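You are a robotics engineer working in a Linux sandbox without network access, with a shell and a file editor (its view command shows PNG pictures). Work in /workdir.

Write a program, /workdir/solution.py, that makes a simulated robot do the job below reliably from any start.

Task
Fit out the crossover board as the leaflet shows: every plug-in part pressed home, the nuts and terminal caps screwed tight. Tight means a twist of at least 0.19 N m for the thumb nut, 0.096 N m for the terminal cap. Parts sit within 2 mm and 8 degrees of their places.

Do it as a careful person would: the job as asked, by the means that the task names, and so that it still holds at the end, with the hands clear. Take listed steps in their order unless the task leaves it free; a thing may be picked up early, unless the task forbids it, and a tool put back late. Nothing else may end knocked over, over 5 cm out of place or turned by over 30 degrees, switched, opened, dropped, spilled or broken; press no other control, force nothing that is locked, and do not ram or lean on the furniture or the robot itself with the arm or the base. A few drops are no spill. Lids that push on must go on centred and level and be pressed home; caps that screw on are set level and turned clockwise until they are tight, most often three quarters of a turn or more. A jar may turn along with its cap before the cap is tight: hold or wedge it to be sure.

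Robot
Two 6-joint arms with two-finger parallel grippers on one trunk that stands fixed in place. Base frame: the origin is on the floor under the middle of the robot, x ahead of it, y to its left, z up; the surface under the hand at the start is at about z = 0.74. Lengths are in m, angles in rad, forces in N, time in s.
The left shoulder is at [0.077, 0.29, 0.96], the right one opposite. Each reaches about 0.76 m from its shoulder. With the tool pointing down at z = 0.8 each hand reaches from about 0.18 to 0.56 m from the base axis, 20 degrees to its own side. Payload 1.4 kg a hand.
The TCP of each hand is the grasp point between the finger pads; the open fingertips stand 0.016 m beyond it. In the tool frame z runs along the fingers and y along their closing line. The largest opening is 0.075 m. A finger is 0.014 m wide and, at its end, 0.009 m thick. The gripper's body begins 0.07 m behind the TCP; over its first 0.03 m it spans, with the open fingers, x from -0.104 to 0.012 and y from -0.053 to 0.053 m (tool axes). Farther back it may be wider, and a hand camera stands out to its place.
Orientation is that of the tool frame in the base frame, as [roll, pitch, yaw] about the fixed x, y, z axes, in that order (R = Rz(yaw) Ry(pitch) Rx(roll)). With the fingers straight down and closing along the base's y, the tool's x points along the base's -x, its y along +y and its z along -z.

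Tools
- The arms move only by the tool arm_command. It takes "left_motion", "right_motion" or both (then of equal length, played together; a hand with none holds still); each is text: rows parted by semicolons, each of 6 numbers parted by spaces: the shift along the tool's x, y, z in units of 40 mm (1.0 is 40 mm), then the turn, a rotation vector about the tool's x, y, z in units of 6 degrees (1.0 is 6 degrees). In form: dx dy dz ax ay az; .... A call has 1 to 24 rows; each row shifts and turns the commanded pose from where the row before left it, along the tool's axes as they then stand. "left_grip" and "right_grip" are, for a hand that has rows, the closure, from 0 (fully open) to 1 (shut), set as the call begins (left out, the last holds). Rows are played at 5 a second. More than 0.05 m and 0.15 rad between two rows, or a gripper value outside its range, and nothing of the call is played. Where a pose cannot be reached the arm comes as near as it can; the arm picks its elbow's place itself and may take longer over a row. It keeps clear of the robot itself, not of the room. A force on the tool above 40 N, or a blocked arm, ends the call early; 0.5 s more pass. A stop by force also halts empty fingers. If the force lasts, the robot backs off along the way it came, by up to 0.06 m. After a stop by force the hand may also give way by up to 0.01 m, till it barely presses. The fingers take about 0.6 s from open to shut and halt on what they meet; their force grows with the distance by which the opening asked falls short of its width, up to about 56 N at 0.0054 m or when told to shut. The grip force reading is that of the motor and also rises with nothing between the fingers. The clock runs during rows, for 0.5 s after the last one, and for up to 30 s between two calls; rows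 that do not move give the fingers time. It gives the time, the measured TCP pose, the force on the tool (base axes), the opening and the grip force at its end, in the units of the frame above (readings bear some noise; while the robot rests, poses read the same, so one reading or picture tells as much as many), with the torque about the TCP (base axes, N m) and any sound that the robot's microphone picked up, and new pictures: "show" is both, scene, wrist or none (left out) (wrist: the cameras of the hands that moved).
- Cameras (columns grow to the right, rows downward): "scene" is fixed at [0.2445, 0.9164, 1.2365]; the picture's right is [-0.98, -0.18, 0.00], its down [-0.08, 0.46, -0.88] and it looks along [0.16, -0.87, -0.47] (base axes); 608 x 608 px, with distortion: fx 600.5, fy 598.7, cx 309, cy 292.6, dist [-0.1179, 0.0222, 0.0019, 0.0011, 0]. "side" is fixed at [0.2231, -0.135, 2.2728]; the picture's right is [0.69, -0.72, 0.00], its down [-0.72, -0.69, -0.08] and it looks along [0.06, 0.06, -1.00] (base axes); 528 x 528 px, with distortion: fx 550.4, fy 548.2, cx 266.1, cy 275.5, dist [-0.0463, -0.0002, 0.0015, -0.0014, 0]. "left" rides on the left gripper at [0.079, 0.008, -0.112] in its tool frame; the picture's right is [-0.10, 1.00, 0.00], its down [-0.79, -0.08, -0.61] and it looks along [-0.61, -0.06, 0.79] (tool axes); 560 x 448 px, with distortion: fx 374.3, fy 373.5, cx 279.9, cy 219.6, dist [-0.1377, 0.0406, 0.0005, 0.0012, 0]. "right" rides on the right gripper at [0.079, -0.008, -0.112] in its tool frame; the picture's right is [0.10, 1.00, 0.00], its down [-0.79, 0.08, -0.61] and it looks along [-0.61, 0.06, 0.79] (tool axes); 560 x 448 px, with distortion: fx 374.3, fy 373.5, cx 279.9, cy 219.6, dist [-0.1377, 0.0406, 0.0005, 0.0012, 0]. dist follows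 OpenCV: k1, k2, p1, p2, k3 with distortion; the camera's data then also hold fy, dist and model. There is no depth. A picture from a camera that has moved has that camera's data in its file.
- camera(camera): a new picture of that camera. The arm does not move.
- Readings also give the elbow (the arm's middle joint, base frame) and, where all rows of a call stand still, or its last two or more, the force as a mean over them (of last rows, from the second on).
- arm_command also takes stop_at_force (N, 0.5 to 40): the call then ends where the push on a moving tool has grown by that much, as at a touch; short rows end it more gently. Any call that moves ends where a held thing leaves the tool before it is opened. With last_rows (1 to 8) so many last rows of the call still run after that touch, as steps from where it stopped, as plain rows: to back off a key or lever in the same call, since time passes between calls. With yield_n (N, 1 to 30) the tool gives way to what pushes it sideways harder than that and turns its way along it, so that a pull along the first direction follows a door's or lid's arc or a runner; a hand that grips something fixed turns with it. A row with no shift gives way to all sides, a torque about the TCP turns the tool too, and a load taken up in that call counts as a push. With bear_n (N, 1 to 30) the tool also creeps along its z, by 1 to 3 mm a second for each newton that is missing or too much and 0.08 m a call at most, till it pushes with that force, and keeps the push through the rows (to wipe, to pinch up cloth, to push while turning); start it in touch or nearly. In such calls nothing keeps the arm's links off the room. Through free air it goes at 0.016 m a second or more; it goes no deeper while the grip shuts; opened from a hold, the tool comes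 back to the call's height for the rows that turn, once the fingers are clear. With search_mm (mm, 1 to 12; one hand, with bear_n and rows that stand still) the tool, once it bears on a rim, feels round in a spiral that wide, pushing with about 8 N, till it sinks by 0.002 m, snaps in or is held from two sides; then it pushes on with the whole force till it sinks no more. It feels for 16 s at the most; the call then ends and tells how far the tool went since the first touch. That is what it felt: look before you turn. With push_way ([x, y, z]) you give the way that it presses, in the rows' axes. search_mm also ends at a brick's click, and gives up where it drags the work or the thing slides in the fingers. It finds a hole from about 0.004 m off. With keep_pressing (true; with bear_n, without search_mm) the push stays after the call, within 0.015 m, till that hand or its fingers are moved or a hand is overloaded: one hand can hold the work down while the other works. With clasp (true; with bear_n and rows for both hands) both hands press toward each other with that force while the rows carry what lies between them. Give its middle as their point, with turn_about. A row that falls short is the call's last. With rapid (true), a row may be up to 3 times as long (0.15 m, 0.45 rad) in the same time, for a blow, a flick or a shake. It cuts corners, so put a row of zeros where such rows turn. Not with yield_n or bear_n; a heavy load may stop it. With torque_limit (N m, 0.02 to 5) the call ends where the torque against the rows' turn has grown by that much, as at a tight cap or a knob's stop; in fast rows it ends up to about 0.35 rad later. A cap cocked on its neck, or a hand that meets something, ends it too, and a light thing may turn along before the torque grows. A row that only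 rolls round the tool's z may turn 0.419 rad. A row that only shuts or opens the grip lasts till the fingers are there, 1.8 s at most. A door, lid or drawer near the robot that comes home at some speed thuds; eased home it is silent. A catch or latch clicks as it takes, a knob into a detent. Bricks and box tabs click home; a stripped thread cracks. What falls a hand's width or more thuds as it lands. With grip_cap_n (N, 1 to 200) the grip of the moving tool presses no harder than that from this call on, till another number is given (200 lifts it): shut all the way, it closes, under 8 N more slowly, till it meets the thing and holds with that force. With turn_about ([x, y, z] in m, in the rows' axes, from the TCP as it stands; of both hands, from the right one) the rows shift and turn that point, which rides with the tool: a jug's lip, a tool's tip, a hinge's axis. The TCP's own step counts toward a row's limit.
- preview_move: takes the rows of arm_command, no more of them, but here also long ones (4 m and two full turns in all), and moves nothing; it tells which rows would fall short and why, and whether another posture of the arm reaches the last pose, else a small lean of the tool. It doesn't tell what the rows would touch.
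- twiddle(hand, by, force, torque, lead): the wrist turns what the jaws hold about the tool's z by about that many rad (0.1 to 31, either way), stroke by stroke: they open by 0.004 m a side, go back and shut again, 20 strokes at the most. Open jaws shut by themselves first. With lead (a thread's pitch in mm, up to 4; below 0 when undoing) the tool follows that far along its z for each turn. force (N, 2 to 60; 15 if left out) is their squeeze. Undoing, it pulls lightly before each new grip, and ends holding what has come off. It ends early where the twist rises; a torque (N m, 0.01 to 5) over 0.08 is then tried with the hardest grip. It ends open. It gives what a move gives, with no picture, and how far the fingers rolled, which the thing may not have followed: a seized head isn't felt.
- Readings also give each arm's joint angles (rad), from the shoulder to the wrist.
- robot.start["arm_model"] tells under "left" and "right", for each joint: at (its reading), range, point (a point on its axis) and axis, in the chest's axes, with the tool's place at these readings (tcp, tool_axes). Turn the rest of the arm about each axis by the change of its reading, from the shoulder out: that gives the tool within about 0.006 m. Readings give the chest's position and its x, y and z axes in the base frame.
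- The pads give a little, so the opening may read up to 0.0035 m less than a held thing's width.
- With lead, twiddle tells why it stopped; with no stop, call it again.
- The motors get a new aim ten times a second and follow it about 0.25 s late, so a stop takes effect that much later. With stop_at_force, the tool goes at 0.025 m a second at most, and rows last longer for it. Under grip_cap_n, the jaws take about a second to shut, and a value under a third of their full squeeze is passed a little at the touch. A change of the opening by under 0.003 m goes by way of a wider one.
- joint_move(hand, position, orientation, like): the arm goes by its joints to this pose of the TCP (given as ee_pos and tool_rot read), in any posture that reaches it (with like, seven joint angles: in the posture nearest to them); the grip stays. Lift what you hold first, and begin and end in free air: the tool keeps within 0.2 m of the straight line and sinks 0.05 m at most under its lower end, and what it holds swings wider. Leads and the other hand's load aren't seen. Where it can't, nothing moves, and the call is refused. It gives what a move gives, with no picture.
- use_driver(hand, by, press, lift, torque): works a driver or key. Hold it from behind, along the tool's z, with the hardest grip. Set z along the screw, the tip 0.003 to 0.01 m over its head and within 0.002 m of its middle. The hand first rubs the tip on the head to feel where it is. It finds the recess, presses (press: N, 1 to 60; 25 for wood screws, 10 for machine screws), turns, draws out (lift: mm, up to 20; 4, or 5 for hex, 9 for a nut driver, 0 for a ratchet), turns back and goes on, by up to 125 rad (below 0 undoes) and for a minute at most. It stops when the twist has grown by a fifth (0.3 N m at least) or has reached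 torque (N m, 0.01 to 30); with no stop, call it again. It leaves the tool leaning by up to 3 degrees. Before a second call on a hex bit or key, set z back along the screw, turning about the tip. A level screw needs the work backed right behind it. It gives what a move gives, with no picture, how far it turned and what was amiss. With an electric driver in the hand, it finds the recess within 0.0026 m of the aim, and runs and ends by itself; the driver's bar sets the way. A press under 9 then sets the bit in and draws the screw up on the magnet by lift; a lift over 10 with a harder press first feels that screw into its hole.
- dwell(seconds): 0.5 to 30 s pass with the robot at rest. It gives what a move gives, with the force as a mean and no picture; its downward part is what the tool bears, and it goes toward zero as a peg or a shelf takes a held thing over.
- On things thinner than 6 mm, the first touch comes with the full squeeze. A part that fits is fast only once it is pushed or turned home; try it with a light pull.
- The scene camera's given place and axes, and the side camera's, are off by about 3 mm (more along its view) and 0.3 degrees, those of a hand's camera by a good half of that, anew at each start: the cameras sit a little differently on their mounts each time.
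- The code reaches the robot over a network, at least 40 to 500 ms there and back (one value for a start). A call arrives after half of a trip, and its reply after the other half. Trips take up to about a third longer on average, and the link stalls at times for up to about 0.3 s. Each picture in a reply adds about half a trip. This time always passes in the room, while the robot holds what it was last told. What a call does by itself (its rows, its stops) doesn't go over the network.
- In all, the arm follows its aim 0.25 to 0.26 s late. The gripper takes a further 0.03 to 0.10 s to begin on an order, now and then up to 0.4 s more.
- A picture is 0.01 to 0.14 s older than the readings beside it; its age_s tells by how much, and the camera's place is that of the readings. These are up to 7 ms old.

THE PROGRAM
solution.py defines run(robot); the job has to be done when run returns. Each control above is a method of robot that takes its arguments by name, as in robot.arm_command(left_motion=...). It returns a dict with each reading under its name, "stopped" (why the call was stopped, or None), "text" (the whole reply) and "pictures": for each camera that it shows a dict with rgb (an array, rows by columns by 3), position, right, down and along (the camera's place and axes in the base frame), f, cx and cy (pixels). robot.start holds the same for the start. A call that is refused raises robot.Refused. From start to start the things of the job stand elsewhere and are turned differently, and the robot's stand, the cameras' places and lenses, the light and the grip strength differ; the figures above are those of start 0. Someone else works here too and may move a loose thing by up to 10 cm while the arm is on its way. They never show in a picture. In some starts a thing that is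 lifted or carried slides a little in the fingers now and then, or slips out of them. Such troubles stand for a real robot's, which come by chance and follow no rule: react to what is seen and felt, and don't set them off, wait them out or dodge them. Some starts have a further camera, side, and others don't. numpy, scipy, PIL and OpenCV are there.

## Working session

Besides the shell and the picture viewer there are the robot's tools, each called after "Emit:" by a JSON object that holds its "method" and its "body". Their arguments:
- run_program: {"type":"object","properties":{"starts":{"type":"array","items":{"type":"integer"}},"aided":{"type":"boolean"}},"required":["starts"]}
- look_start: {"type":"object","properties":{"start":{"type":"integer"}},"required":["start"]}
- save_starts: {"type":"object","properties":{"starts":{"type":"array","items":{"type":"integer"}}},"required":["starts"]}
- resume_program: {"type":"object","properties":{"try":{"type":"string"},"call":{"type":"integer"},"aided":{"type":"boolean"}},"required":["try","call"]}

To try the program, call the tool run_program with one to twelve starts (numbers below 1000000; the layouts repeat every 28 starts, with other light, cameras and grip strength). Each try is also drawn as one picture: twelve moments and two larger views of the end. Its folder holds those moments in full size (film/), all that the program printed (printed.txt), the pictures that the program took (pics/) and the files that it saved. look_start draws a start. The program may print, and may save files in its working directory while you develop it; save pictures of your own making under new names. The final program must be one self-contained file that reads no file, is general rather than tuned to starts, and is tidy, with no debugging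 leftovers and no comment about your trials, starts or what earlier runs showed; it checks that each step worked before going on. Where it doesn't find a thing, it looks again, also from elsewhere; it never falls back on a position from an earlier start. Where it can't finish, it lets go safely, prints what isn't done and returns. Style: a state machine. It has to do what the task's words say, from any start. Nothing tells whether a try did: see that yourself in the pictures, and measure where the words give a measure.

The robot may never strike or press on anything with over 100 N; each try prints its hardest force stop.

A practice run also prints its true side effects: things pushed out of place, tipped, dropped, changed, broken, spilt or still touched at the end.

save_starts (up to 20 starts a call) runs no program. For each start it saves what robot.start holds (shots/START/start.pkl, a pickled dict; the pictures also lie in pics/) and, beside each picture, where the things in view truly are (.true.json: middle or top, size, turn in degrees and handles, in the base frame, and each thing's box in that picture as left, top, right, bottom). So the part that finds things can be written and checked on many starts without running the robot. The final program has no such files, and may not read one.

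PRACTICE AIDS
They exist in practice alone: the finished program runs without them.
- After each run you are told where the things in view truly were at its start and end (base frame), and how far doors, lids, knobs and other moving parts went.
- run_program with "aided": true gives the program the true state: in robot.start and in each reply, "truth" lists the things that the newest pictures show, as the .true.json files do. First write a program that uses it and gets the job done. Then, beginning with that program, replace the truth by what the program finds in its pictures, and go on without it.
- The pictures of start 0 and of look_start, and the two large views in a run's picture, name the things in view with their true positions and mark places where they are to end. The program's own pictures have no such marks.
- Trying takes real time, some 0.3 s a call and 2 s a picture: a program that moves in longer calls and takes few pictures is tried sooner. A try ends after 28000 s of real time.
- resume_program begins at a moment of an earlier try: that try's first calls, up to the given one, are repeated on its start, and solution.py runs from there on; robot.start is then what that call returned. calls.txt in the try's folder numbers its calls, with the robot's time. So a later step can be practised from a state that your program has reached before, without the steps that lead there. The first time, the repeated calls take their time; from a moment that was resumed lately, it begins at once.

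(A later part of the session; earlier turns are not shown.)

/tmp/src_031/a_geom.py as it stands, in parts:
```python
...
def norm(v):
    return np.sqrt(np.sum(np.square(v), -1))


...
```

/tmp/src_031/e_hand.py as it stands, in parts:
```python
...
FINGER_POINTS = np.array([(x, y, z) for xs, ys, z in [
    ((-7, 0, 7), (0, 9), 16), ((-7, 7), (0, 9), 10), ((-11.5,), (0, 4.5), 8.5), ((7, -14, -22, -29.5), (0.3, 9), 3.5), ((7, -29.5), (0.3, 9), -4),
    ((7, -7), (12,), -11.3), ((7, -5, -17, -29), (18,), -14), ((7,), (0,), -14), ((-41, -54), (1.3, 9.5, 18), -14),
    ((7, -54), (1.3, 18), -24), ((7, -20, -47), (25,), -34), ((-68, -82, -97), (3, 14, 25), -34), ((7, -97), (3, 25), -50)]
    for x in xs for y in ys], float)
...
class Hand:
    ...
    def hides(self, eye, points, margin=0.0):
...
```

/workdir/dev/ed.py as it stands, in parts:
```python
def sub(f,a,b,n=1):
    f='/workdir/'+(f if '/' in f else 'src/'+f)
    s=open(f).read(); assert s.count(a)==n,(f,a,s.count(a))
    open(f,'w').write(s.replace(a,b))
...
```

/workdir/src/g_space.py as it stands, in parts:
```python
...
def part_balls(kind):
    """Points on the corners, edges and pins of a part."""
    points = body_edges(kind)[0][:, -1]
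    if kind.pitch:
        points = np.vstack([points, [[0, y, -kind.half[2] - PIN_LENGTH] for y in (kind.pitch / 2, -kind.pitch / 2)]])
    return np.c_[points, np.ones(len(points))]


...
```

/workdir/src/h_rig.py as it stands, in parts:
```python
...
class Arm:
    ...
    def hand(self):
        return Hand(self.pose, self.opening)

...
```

```bash
cd /workdir; cat src/l_work.py src/m_fit.py
```

```text
from k_see import *


# ------------------------------------------------------------------ handling

FULL_GRIP, GENTLE_GRIP = 200, 20


class Handler(Looker):
    """Picks parts up, looks at them in the hand, passes them on and lays them aside."""

    @property
    def holder(self):
        return next((arm for arm in self.arms if arm.load), None)

    def check_hold(self, arm, view, shifts=(2, 0.4, 2), turns=(0.7, 4, 0.7)):
        """Measure with a hand's own camera how the part sits in its fingers, and tell whether it has moved in them.

        That camera tells little along its line of sight, so a large change has to fit much better than a small one."""
        part = arm.load
        kind, pose, axes = part.kind, arm.pose @ part.in_hand, inv(part.in_hand)
        x, _, z = (part.in_hand - arm.mount)[:3, 3]
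        slight = spread_along(axes @ turn(1, np.arctan2(x, z)), (1, 0.3, 0.4), (0.3, 0.5, 0.3))
        near, support, _ = fit_part(kind, [view], pose, slight, radii=(4, 3, 2))
        far, better = refit(kind, view, pose, spread_along(axes, shifts, turns))
        first, second = (view.project(apply(fit, part_balls(kind)[:, :3])) for fit in (near, far))
        gain = (better - support) * (norm(first - second).max() > 1.5 * view.scale(pose[:3, 3]))
        moved = gain > 0.2 and support < 0.48
        part.in_hand, part.steady = inv(arm.pose) @ (far if moved else near), support > 0.42 and gain < 0.17
        return moved

    def close_in(self, arm, part, grasp):
        """Bring the open fingers round a part; they are lined up with it before their tips get there."""
        arm.clear_opening = arm.opening
        depth = FINGER_TIP + 3 - apply(inv(grasp), part_balls(part.kind)[:, :3])[:, 2].min()
        backs = [min(depth, APPROACH - 8)] + [7] * bool(depth > 18) + [0]
        for back in backs:
            tool = part.pose @ grasp @ shift([0, 0, -back])
            for allowed in (3.5, 4.5):
                self.slide(arm, tool, 0.35 if back == backs[0] else 0.15, hold=1)
                if norm(self.settle(arm, tool)) < allowed:
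                    break
            else:
                raise Trouble('the fingers have met something')

    def take(self, arm, part, widths, force=FULL_GRIP):
        """Shut the fingers on a part that is between the widths wide. It comes to lie in the middle between them, and
        square to the pads where the opening tells of its flanks."""
        kind = part.kind
        self.grip(arm, 0, hold=1 if force == FULL_GRIP else 4, grip_cap_n=force)
        if not widths[0] - 4.5 < arm.opening < widths[1] + 1.5:
            raise Trouble(f'the fingers have missed the {kind.name}')
        part.in_hand = hold = inv(arm.pose) @ part.pose
        flanks = [unit(hold[1, :3] * [1, 1, 0])] if kind.round else [EX, EY, -EX, -EY]
        ways = [hold[:3, :3] @ flank for flank in flanks if -4.5 < arm.opening - norm(flank * kind.size) < 1.5]
        way = max([way for way in ways if way[1] > 0.55], key=lambda way: way[1], default=EY)
        hold[:3, :3] = Rotation.from_rotvec(np.cross(way, EY) / np.sinc(np.arccos(min(way[1], 1)) / np.pi)).as_matrix() @ hold[:3, :3]
        hold[1, 3] = (arm.opening + 1.5 - np.abs(hold[1, :3]) @ kind.size) / 2 * np.round(hold[1, 2])
        for each in self.arms:
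            each.load = part if each is arm else None

    def let_go(self, arm):
        part, arm.load = arm.load, None
        part.pose, part.in_hand = arm.pose @ part.in_hand, None
        arm.clear_opening = arm.opening + 2 * MARGINS[2] + 2

    def rise(self, arm):
        """How far a hand has to rise for its part to be clear of the things next to it."""
        balls = place_balls(arm.pose @ arm.load.in_hand, part_balls(arm.load.kind))
        middle = np.append(balls[:, :2].mean(0), balls[:, 2].min())
        tops = [(solid.centre + solid.extent)[2] for solid in self.things() if solid.distance(middle) < 12]
        return max([30] + [top + 10 - middle[2] for top in tops])

    def withdraw(self, arm, **options):
        """Take a hand out of a tight spot: with a load it rises, without one it opens and backs off."""
        if not arm.load and arm.opening < arm.clear_opening - 1.5:
            self.play({arm: arm.joints[None]}, {arm: arm.clear_opening}, hold=1, grip_cap_n=FULL_GRIP)
        goal = shift([0, 0, self.rise(arm)]) @ arm.pose if arm.load else arm.pose @ shift([0, 0, -APPROACH + 5])
        path = np.clip(arm.solve(between(arm.pose, goal, 8)), JOINT_LOW, JOINT_HIGH)
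        arm.clear_opening = None
        return self.follow({arm: path}, 0.3, hold=1, **options)

    def get_clear(self):
        """After a mishap, give up a part that has left the fingers, and take the hands out of tight spots."""
        self.call('dwell', seconds=0.6)
        for arm in self.arms:
            if arm.has_lost_load:
                self.parts.remove(arm.load)
                arm.load, self.last_seen = None, arm.pose[:3, 3]
        for arm in self.arms:
            if arm.clear_opening is not None:
                self.withdraw(arm)

    def pick_up(self, arm, part, grasp):
        kind, grasps = part.kind, Grasps(part.kind, grasp[None])
        width, margin = grasps.width[0], self.margins(arm, part, grasps)[0][0]
        square = np.abs(grasp[2, 1]) < 0.02 and (kind.round or np.abs(grasp[:2, 1]).max() > 0.999)
        reply = self.go_alone(arm, arm.solve(part.pose @ grasp @ shift([0, 0, -APPROACH])), min(width + 2 * margin, OPEN))
        view, solids = self.look(arm, reply), BOARD + RAILS + self.things(part)
        if share_in_sight(kind, view, part.pose, solids) > 0.4:
            pose, support = refit(kind, view, part.pose, spread_along(inv(part.pose), [2, 2, 0.7], [0.5, 0.5, 2]), solids)
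            coloured = kind.colour not in HUES or likeness(kind, pose, [view], solids) > 0.1
            if support < 0.3 or norm((pose - part.pose)[:3, 3]) > 6 or not coloured:
                raise Trouble(f'the {kind.name} is not where it was')
            part.pose = pose
        self.close_in(arm, part, grasp)
        self.take(arm, part, (width, width) if square else (min(kind.size), width), FULL_GRIP if square else GENTLE_GRIP)
        view = self.look(arm, self.withdraw(arm, show='wrist'))
        self.check_hold(arm, view, *() if square else ((2, 2, 1), (2, 4, 8)))

    def meet(self, giver, stands, opening):
        """Take both arms to the first of the stands that they can get to; returns the reply."""
        taker = self.other(giver)
        for offer, wait in islice(stands, 6):
            with suppress(NoWay):
                return self.travel({giver: offer, taker: wait}, {taker: opening}, show='wrist')
        raise Trouble('the hands cannot meet')

    def watches(self, arm, sides, farthest):
        """Stands at which the other hand's camera looks at the held part from one of its sides."""
        viewer, draw = self.other(arm), lambda low, high: self.random.uniform(low, high, 400)
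        tools = (self.random.choice(sides, 400) @ shift(draw(160, farthest)[:, None] * EZ) @ turn(0, np.pi)
                 @ turn(2, draw(-np.pi, np.pi)) @ turn(0, -draw(4, 16) * DEG) @ inv(viewer.mount))
        tools = tools[hands_gap(arm.load.in_hand @ tools, arm.opening, OPEN) > 23]
        if len(tools):
            for offer, watch in self.meetings(arm, inv(arm.load.in_hand), self.random.choice(tools, 6000), 0):
                if self.room_between({arm: offer, viewer: watch}, {arm: arm.opening, viewer: OPEN}) > 22:
                    yield offer, watch

    def present(self, arm, used):
        """Hold a part up to the other hand's camera so that its pins show, from a side not yet used; returns that view.

        The can is shown from nearly straight below, other parts from about their own level."""
        part, viewer = arm.load, self.other(arm)
        kind, grasp = part.kind, inv(part.in_hand)
        hand, body = Hand(grasp, arm.opening), Solid(np.eye(4), kind.half, kind.round)
        pins = np.vstack([pin_strokes(kind).reshape(-1, 3) * end for end in ((1,) if kind.round else (1, -1))])
        best, leeway = (165 * DEG, 15 * DEG) if kind is CAN else (90 * DEG, 53 * DEG)
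        slants = self.random.uniform(-1, 1, 100)
        sides = turn(2, self.random.uniform(-np.pi, np.pi, 100)) @ turn(1, best + leeway * slants)
        merits = [np.mean(~hand.hides(160 * way, pins) & ~body.hides(160 * way, pins)) - 0.8 * abs(slant) * leeway
                  - np.mean(hand.hides(160 * way, part_balls(kind)[:, :3])) - 0.5 * sum(norm(way - side) < 0.6 * leeway for side in used)
                  for way, slant in zip(sides[:, :3, 2], slants)]
        stands = (stand for count in range(4, 64, 3) for stand in self.watches(arm, sides[np.argsort(merits)[-count:]], 196 + count))
        return self.look(viewer, self.meet(arm, stands, OPEN))

    def showings(self, arm, count):
        """Views of a held part from several sides, each with the part's pose in it and its support; they also correct the hold."""
        part, used = arm.load, []
        for _ in range(count):
            view, own, steady = self.present(arm, used), self.look(arm), part.steady
            steady &= not self.check_hold(arm, own)
            held, axes = arm.pose @ part.in_hand, inv(part.in_hand)
            pose, support = refit(part.kind, view, held, spread_along(axes, [2.5] * 3, [1, 3 if steady else 8, 1]))
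            slips = spread_along(axes, (1, 0, 1), (0, 1 / DEG, 0))
            slip = slips @ untwist(inv(held) @ pose)
            if support > 0.55 and (not steady or abs(slip[4]) > 4 * DEG):
                part.in_hand = part.in_hand @ twist(slip @ slips)
                self.check_hold(arm, own, turns=(0.7, 0.7, 0.7))
            part.steady |= steady or support > 0.58 - 0.08 * part.moves
            used.append(unit(apply(inv(pose), view.eye)))
            yield view, pose, support

    def find_roll(self, arm):
        """Turn the can's pose in the hand so that it has its pins where two views of its bottom agree that they are."""
        part, angles, found = arm.load, np.arange(0, 180, 0.5) * DEG, []
        for view, pose, _ in self.showings(arm, 5):
            evidence = roll_evidence(view, pose, turn(2, angles))
            if evidence is None:
                part.in_hand, found = part.in_hand @ turn(0, np.pi), []
            elif evidence.max() > 0.15:
                roll = angles[np.argmax(evidence)]
                near = [wrap(other - roll, np.pi) for other in found if abs(wrap(other - roll, np.pi)) < 4 * DEG]
                found.append(roll)
                if near:
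                    part.in_hand = part.in_hand @ turn(2, roll + np.mean(near + [0]))
                    return
        raise Trouble('the pins of the can capacitor are not to be seen')

    def find_top(self, arm):
        """Turn a part's pose in the hand so that it has its top where it is seen."""
        part, kind, turns, evidence = arm.load, arm.load.kind, turnings(arm.load.kind), 0
        for view, pose, support in self.showings(arm, 3):
            evidence = evidence + support * top_evidence(kind, [view], pose @ turns)
            if kind.torque:
                evidence += 0.4 * top_evidence(kind, [self.look(arm)], arm.pose @ part.in_hand @ turns)
            if lead_of_best(evidence, turns) > 1.5 + bool(kind.torque) and (part.steady or np.argmax(evidence)):
                break
        part.steady &= evidence.max() > -1 - part.moves
        evidence[0] += 1.5 * part.oriented
        part.in_hand = part.in_hand @ turns[np.argmax(evidence)]
        if np.argmax(evidence) and kind.torque:
            next(self.showings(arm, 1))

    def examine(self, arm):
        """Find out with both hands' cameras how the part sits in the fingers, and which way up."""
        part = arm.load
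        if part.kind is CAN:
            self.find_roll(arm)
        elif part.kind.pitch or not part.oriented:
            self.find_top(arm)
        else:
            for _ in self.showings(arm, 3):
                if part.steady:
                    break
        part.oriented = True

    def hand_over(self, giver, taken):
        """Pass a part on to the other hand's grasp taken, unless it has shifted so that the hands would touch."""
        taker, part = self.other(giver), giver.load
        width, before = Grasps(part.kind, taken[None]).width[0], part.in_hand
        stands = (stand for _ in range(10) for stand in self.meetings(giver, inv(before), taken))
        reply = self.meet(giver, stands, width + 2 * MARGINS[1])
        views = [self.look(arm, reply) for arm in (giver, taker)]
        self.check_hold(giver, views[0])
        if hands_apart(part.kind, inv(part.in_hand), Grasps(part.kind, taken[None]))[0] < 0.5:
            return
        part.pose, support = refit(part.kind, views[1], giver.pose @ part.in_hand, spread_along(np.eye(4), [1.5] * 3, [1] * 3))
        if support < 0.25:
            raise Trouble(f'the {part.kind.name} is not where it should be')
        self.close_in(taker, part, taken)
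        self.take(taker, part, (width, width))
        giver.clear_opening, taker.clear_opening = giver.opening + 2 * MARGINS[2] + 2, None
        self.grip(giver, giver.clear_opening, grip_cap_n=FULL_GRIP)
        reply = self.follow({arm: self.line(arm, arm.pose @ shift([0, 0, -25])) for arm in self.arms}, 0.3, show='wrist')
        giver.clear_opening = None
        self.check_hold(taker, self.look(taker, reply))
        part.oriented &= part.kind is not CAN

    def lay_aside(self, arm):
        """Put the part on the open table, where it can best be taken from to its place."""
        part, options = arm.load, []
        place = min((place for place in PLACES if place.kind is part.kind), key=lambda place: bool(self.filled(place)))
        goal = (arm.pose[:3, 3] + place.pose[:3, 3]) / 2 if part.kind.pitch else place.pose[:3, 3]
        for pose in islice(self.free_places(arm, part, goal), 14):
            options.append((self.best_way(Part(part.kind, pose), place)[1] + 0.15 * len(options), pose))
            if np.isfinite([cost for cost, _ in options]).sum() > 5:
                break
        if not options:
            raise Trouble(f'there is no room for the {part.kind.name}')
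        pose = min(options, key=lambda option: option[0])[1]
        reply = self.go_alone(arm, arm.solve(shift([0, 0, 28]) @ pose @ inv(part.in_hand)))
        self.check_hold(arm, self.look(arm, reply))
        arm.clear_opening = arm.opening
        self.slide(arm, shift([0, 0, 0.5]) @ pose @ inv(part.in_hand), 0.2, hold=1)
        self.press(arm, part.in_hand[:3, 3], [0, 0, -2], rows=2)
        self.let_go(arm)
        part.moves += 1
        self.withdraw(arm)
from l_work import *


# ------------------------------------------------------------------- fitting

LIGHT_GRIP = 10


def chance_to_enter(kind, guesses, spots, blur):
    """The chance that a part goes in at each of the spots, if the right one is each of the guesses (x, y and turn)."""
    off = np.abs(guesses - spots[..., None, :])
    miss = np.hypot(off[..., 0] + off[..., 2] * kind.pitch / 2, off[..., 1])
    return 0.45 - 0.45 * np.tanh((miss - (1.1 if kind.pitch else 1.5 if kind.torque else 2.2)) / blur)


class Fitter(Handler):
    """Plugs parts in, sets them on their studs and screws them down."""

    @staticmethod
    def offset(arm, pose):
        """Where the part in the hand is from a pose: x, y and turn, and its height."""
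        off = untwist(inv(pose) @ arm.pose @ arm.load.in_hand)
        return off[[0, 1, 5]], off[2]

    def touch_down(self, arm, pose, spot, top, bottom):
        """Lower the part at a spot near the pose, from the height top until it rests or reaches the height bottom."""
        part = arm.load
        heights = np.concatenate([[top] * 2, np.arange(top, bottom, -2.0), [bottom]])
        path = arm.solve(pose @ shift([[*spot[:2], z] for z in heights]) @ turn(2, spot[2]) @ inv(part.in_hand))
        aims = arm.aims(np.vstack([pace({arm: np.array([arm.joints, path[0]])}, 0.4)[arm], path]))
        strain = arm.strain(path[-1], part.in_hand[:3, 3], [0, 0, -1.5])
        self.play({arm: np.vstack([aims, aims[-1] + np.outer([0.5, 1], strain)])}, hold=2)

    @property
    def has_snapped(self):
        return self.sounds.count('snap') > self.sounds.count('pop')

    def press_home(self, arm, pose):
        """Press a plug-in part that rests on its socket, and tell whether it has snapped in."""
        point, rest = arm.load.in_hand[:3, 3], self.offset(arm, pose)[1]
        for force in (17, 26):
            self.press(arm, point, [0, 0, -force])
            if self.has_snapped or self.offset(arm, pose)[1] > rest - 0.2 * force - 2:
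                break
        self.press(arm, point, [0, 0, -1])
        return self.has_snapped

    def slip_over(self, arm, place, pose):
        """Let a coil slide down its stud, with a wiggle where it sticks; tell whether it has taken the stud."""
        (spot, height), wiggles = self.offset(arm, pose), [3 * EX, -3 * EX, 3 * EY, -3 * EY]
        while height > 2.5:
            self.touch_down(arm, pose, spot, height, max(height - 10, -1))
            before, (spot, height) = height, self.offset(arm, pose)
            if height > before - 2:
                if height > place.lift - 8 or not wiggles:
                    break
                spot += wiggles.pop()
        return height < 14

    def find_way_in(self, arm, place, pose):
        """Set the part down at the likeliest spots, one after the other, until it goes into its socket or onto its stud."""
        kind, lift, self.sounds = place.kind, place.lift, []
        turn_doubt = (2.5 if kind.round else 1.2) * DEG * bool(kind.pitch)
        guesses = np.clip(self.random.standard_t(4, (1500, 3)), -4, 4) * [1.1, 1.1, turn_doubt]
        weights, bias, spot, highest = np.ones(len(guesses)), np.zeros(3), np.zeros(3), lift - 2.5
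        for _ in range(10):
            self.touch_down(arm, pose, spot + bias, lift + 7, lift - (2 if kind.pitch else 6))
            landed, height = self.offset(arm, pose)
            chances, highest = chance_to_enter(kind, guesses, landed, 0.5), max(highest, height)
            worth = chances @ weights > 0.2 * np.max(chance_to_enter(kind, guesses, guesses[:200], 1.0) @ weights)
            if not kind.pitch:
                if height < lift - 3 and (kind.torque or self.slip_over(arm, place, pose)):
                    return
            elif arm.adrift or (height < highest - 3 and not self.has_snapped):
                break
            elif worth and self.press_home(arm, pose):
                return
            if worth or not kind.pitch:
                weights *= 1 - chances
            bias = np.clip(bias + 0.5 * (spot - landed), [-4, -4, -4 * DEG], [4, 4, 4 * DEG])
            spot = guesses[np.argmax(chance_to_enter(kind, guesses, guesses[:200], 1.0) @ weights)]
        arm.load.oriented = kind in COILS
        raise Trouble(f'the {kind.name} does not go in')

    def put_in(self, arm, place):
        """Take the part in the hand to its place; a nut or cap is given its first turn."""
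        part, kind, before = arm.load, place.kind, arm.load.in_hand
        (cost,), (pose,), (span,) = self.fitting(arm, place, Grasps(kind, inv(before)[None]))
        if not np.isfinite(cost):
            raise Trouble(f'the {kind.name} cannot be fitted from this grasp')
        reply = self.go_alone(arm, arm.solve(shift([0, 0, place.lift + 15]) @ pose @ inv(before)))
        moved = self.check_hold(arm, self.look(arm, reply))
        if (moved and part.failures < 3) or not (part.steady or part.failures):
            raise Trouble(f'the {kind.name} has moved in the fingers')
        arm.clear_opening = arm.opening
        self.find_way_in(arm, place, pose)
        height = self.offset(arm, pose)[1] * bool(kind.torque)
        if kind.torque:
            self.swing(arm, shift([0, 0, height]) @ pose, inv(part.in_hand), 0, -span, push=2, speed=1, torque_limit=0.1)
        self.press(arm, part.in_hand[:3, 3], [0, 0, 0])
        self.let_go(arm)
        part.pose, part.place, part.rough = shift([0, 0, height]) @ pose, place, False
        return self.look(arm, self.withdraw(arm, show='wrist'))

    def swing(self, arm, pose, grasp, start, end, push=0.0, wait=0, speed=1.8, **options):
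        """Turn the hand round a part at the pose, after wait rows for the fingers; returns the reply."""
        rows = pace({arm: arm.solve(pose @ turn(2, np.linspace(start, end, 20)) @ grasp)}, speed)[arm]
        aims = arm.aims(rows) + arm.strain(rows, inv(grasp)[:3, 3], [0, 0, -push])
        return self.play({arm: np.vstack([arm.aim] * wait + [aims])}, hold=1, rapid=speed > 1,
                         expected=['torque grew', 'left the tool'], **options)

    @staticmethod
    def swung(arm, pose, grasp):
        """How far the hand has turned clockwise from the pose."""
        now = inv(pose) @ arm.pose @ inv(grasp)
        return (0.5 - np.arctan2(now[1, 0], now[0, 0])) % (2 * np.pi) - 0.5

    def screw_down(self, part):
        """Turn a nut or cap that sits on its stud, stroke by stroke, until it is tight."""
        place, kind = part.place, part.kind
        grasps, options = head_grasps(kind), []
        for arm in self.arms:
            costs, poses, spans = self.fitting(arm, place, grasps)
            best = np.argmin(costs + grasps.cost)
            options.append((costs[best] + grasps.cost[best], arm, grasps.poses[best], poses[best], spans[best]))
        cost, arm, grasp, seat, span = min(options, key=lambda option: option[0])
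        if not np.isfinite(cost):
            raise Trouble(f'the {kind.name} is out of reach')
        height, wide = part.pose[2, 3] - seat[2, 3], kind.size[0] + 2 * MARGINS[0]
        part.pose = pose = shift([0, 0, height]) @ seat
        self.look(arm, self.go_alone(arm, arm.solve(pose @ grasp @ shift([0, 0, -APPROACH])), wide))
        self.close_in(arm, part, grasp)
        arm.trim = np.eye(4)
        torque = 1.6 * kind.torque + 0.1
        for stroke in range(int((height + 3) / kind.lead * 2 * np.pi / span) + 3):
            reply = self.swing(arm, pose, grasp, 0, -span, push=1.5 * (stroke == 0), wait=4,
                               grips={arm: 0}, grip_cap_n=LIGHT_GRIP, torque_limit=0.1)
            if arm.opening < kind.size[0] - 5:
                raise Trouble(f'the {kind.name} is not on its stud')
            if reply['stopped'] or height < -1:
                if self.wrench(arm, pose, grasp, span, torque):
                    part.pose = place.pose
                    return self.look(arm, self.withdraw(arm, show='wrist'))
                torque = max(0.9 * torque, 1.4 * kind.torque)
            angle = self.swung(arm, pose, grasp)
            height -= kind.lead * angle / (2 * np.pi)
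            part.pose = pose = shift([0, 0, max(height, 0)]) @ seat
            self.swing(arm, pose, grasp, -angle, 0, wait=2, grips={arm: wide})
        raise Trouble(f'the {kind.name} does not get tight')

    def wrench(self, arm, pose, grasp, span, torque):
        """Twist slowly with the full grip for as long as the stroke lasts; tell whether the part stands up to the torque."""
        self.grip(arm, 0, grip_cap_n=FULL_GRIP, hold=2)
        angle, stopped = self.swung(arm, pose, grasp), False
        for _ in range(8):
            if angle > span - 10 * DEG:
                break
            stops = self.swing(arm, pose, grasp, -angle, -min(angle + 40 * DEG, span), speed=0.25, torque_limit=torque)['stopped']
            before, angle = angle, self.swung(arm, pose, grasp)
            if stopped and stops and angle - before < 6 * DEG:
                return True
            stopped = bool(stops)
        return False
```

```bash
cd /workdir; sed -n 15,26p src/e_hand.py; python - <<'E'
import sys,re; sys.path.insert(0,'dev')
from ed import *
sub('src/l_work.py',"                  - np.mean(hand.hides(160 * way, part_balls(kind)[:, :3])) - 0.5 * sum(norm(way - side) < 0.6 * leeway for side in used)\n",
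"                  - np.mean(hand.hides(160 * way, part_balls(kind)[:, :3]))\n                  - 0.5 * sum(norm(way - side) < 0.6 * leeway for side in used)\n")
sub('src/e_hand.py',"((7, -14, -22, -29.5), (0.3, 9), 3.5), ((7, -29.5), (0.3, 9), -4),\n","((7, -14, -22, -29.5), (0.3, 9), 3.5),\n    ((7, -29.5), (0.3, 9), -4),\n")
E
sed -n 15,27p src/e_hand.py; python dev/build.py dev/harness.py dev/trace.py; cat dev/harness.py | head -60
```

```text
HAND_CAMERA = block((0, 104), (-24, 24), (-142, -100))
FINGER_BLOCKS = [block((-7, 7), (0, 9), (-14, 16)), block((-29.5, 7), (0.3, 9), (-14, 3.5)), block((-7, 7), (0, 12), (-14, -11.3)),
                 block((-54, 7), (1.3, 18), (-34, -14)), block((-97, 7), (3, 25), (-62, -34)),
                 Solid(shift([-8.6, 2.5, 6.2]) @ turn(1, 42 * DEG), [3.8, 2.5, 7.5])]
FINGER_POINTS = np.array([(x, y, z) for xs, ys, z in [
    ((-7, 0, 7), (0, 9), 16), ((-7, 7), (0, 9), 10), ((-11.5,), (0, 4.5), 8.5), ((7, -14, -22, -29.5), (0.3, 9), 3.5), ((7, -29.5), (0.3, 9), -4),
    ((7, -7), (12,), -11.3), ((7, -5, -17, -29), (18,), -14), ((7,), (0,), -14), ((-41, -54), (1.3, 9.5, 18), -14),
    ((7, -54), (1.3, 18), -24), ((7, -20, -47), (25,), -34), ((-68, -82, -97), (3, 14, 25), -34), ((7, -97), (3, 25), -50)]
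    for x in xs for y in ys], float)
BODY_BALLS = np.array([(x, y, -80, 21) for x in (-88, -60, -32, -6) for y in (-32, 0, 32)]
                      + [(-44, 0, -122, 34), (25, 0, -122, 12), (52, 0, -122, 14), (79, 0, -124, 23)], float)

HAND_CAMERA = block((0, 104), (-24, 24), (-142, -100))
FINGER_BLOCKS = [block((-7, 7), (0, 9), (-14, 16)), block((-29.5, 7), (0.3, 9), (-14, 3.5)), block((-7, 7), (0, 12), (-14, -11.3)),
                 block((-54, 7), (1.3, 18), (-34, -14)), block((-97, 7), (3, 25), (-62, -34)),
                 Solid(shift([-8.6, 2.5, 6.2]) @ turn(1, 42 * DEG), [3.8, 2.5, 7.5])]
FINGER_POINTS = np.array([(x, y, z) for xs, ys, z in [
    ((-7, 0, 7), (0, 9), 16), ((-7, 7), (0, 9), 10), ((-11.5,), (0, 4.5), 8.5), ((7, -14, -22, -29.5), (0.3, 9), 3.5),
    ((7, -29.5), (0.3, 9), -4),
    ((7, -7), (12,), -11.3), ((7, -5, -17, -29), (18,), -14), ((7,), (0,), -14), ((-41, -54), (1.3, 9.5, 18), -14),
    ((7, -54), (1.3, 18), -24), ((7, -20, -47), (25,), -34), ((-68, -82, -97), (3, 14, 25), -34), ((7, -97), (3, 25), -50)]
    for x in xs for y in ys], float)
BODY_BALLS = np.array([(x, y, -80, 21) for x in (-88, -60, -32, -6) for y in (-32, 0, 32)]
                      + [(-44, 0, -122, 34), (25, 0, -122, 12), (52, 0, -122, 14), (79, 0, -124, 23)], float)

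3078 lines
import pickle
import time
import traceback
import sys
import numpy as np
np.set_printoptions(precision=2, suppress=True, linewidth=200)
LOGF = [None]


def log(*a):
    if LOGF[0] is None:
        LOGF[0] = open('log.txt', 'w')
    LOGF[0].write(' '.join(map(str, a)) + '\n'); LOGF[0].flush()


class Recorder:
    """Passes calls on to the robot and records them (pictures lie in pics/)."""

    def __init__(self, robot):
        self._robot = robot
        self.start = robot.start
        self.Refused = robot.Refused
        self.count = 0
        self.last = robot.start
        self._file = open('calls.pkl', 'wb')
        self._save('start', {}, robot.start)

    def _save(self, name, args, reply):
        if isinstance(reply, dict):
            reply = dict(reply)
            reply['pictures'] = {k: {a: b for a, b in p.items() if a != 'rgb'} for k, p in reply.get('pictures', {}).items()}
        pickle.dump((name, args, reply), self._file)
        self._file.flush()

    def __getattr__(self, name):
        def call(**args):
            try:
                reply = getattr(self._robot, name)(**args)
            except self._robot.Refused as e:
                self._save(name, args, 'REFUSED ' + str(e))
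                log('REFUSED', name, e)
                raise
            self.count += 1
            for side, picture in reply.get('pictures', {}).items(): picture['seq'] = (self.count, side)
            self.last = reply
            self._save(name, args, reply)
            return reply
        return call
```

```bash
cd /workdir; python - <<'E'
import sys,re; sys.path.insert(0,'dev')
from ed import *
sub('src/e_hand.py',"""    ((7, -29.5), (0.3, 9), -4),
    ((7, -7), (12,), -11.3), ((7, -5, -17, -29), (18,), -14), ((7,), (0,), -14), ((-41, -54), (1.3, 9.5, 18), -14),
    ((7, -54), (1.3, 18), -24), ((7, -20, -47), (25,), -34), ((-68, -82, -97), (3, 14, 25), -34), ((7, -97), (3, 25), -50)]
""","""    ((7, -29.5), (0.3, 9), -4), ((7, -7), (12,), -11.3), ((7, -5, -17, -29), (18,), -14), ((7,), (0,), -14),
    ((-41, -54), (1.3, 9.5, 18), -14), ((7, -54), (1.3, 18), -24), ((7, -20, -47), (25,), -34),
    ((-68, -82, -97), (3, 14, 25), -34), ((7, -97), (3, 25), -50)]
""")
E
python dev/build.py dev/harness.py dev/trace.py; sed -n 60,120p dev/harness.py; df -h /workdir | tail -1; du -sh runs
```

```text
3078 lines
/dev/vda        252G  6.2G   75G   8% /
3.4G	runs
```

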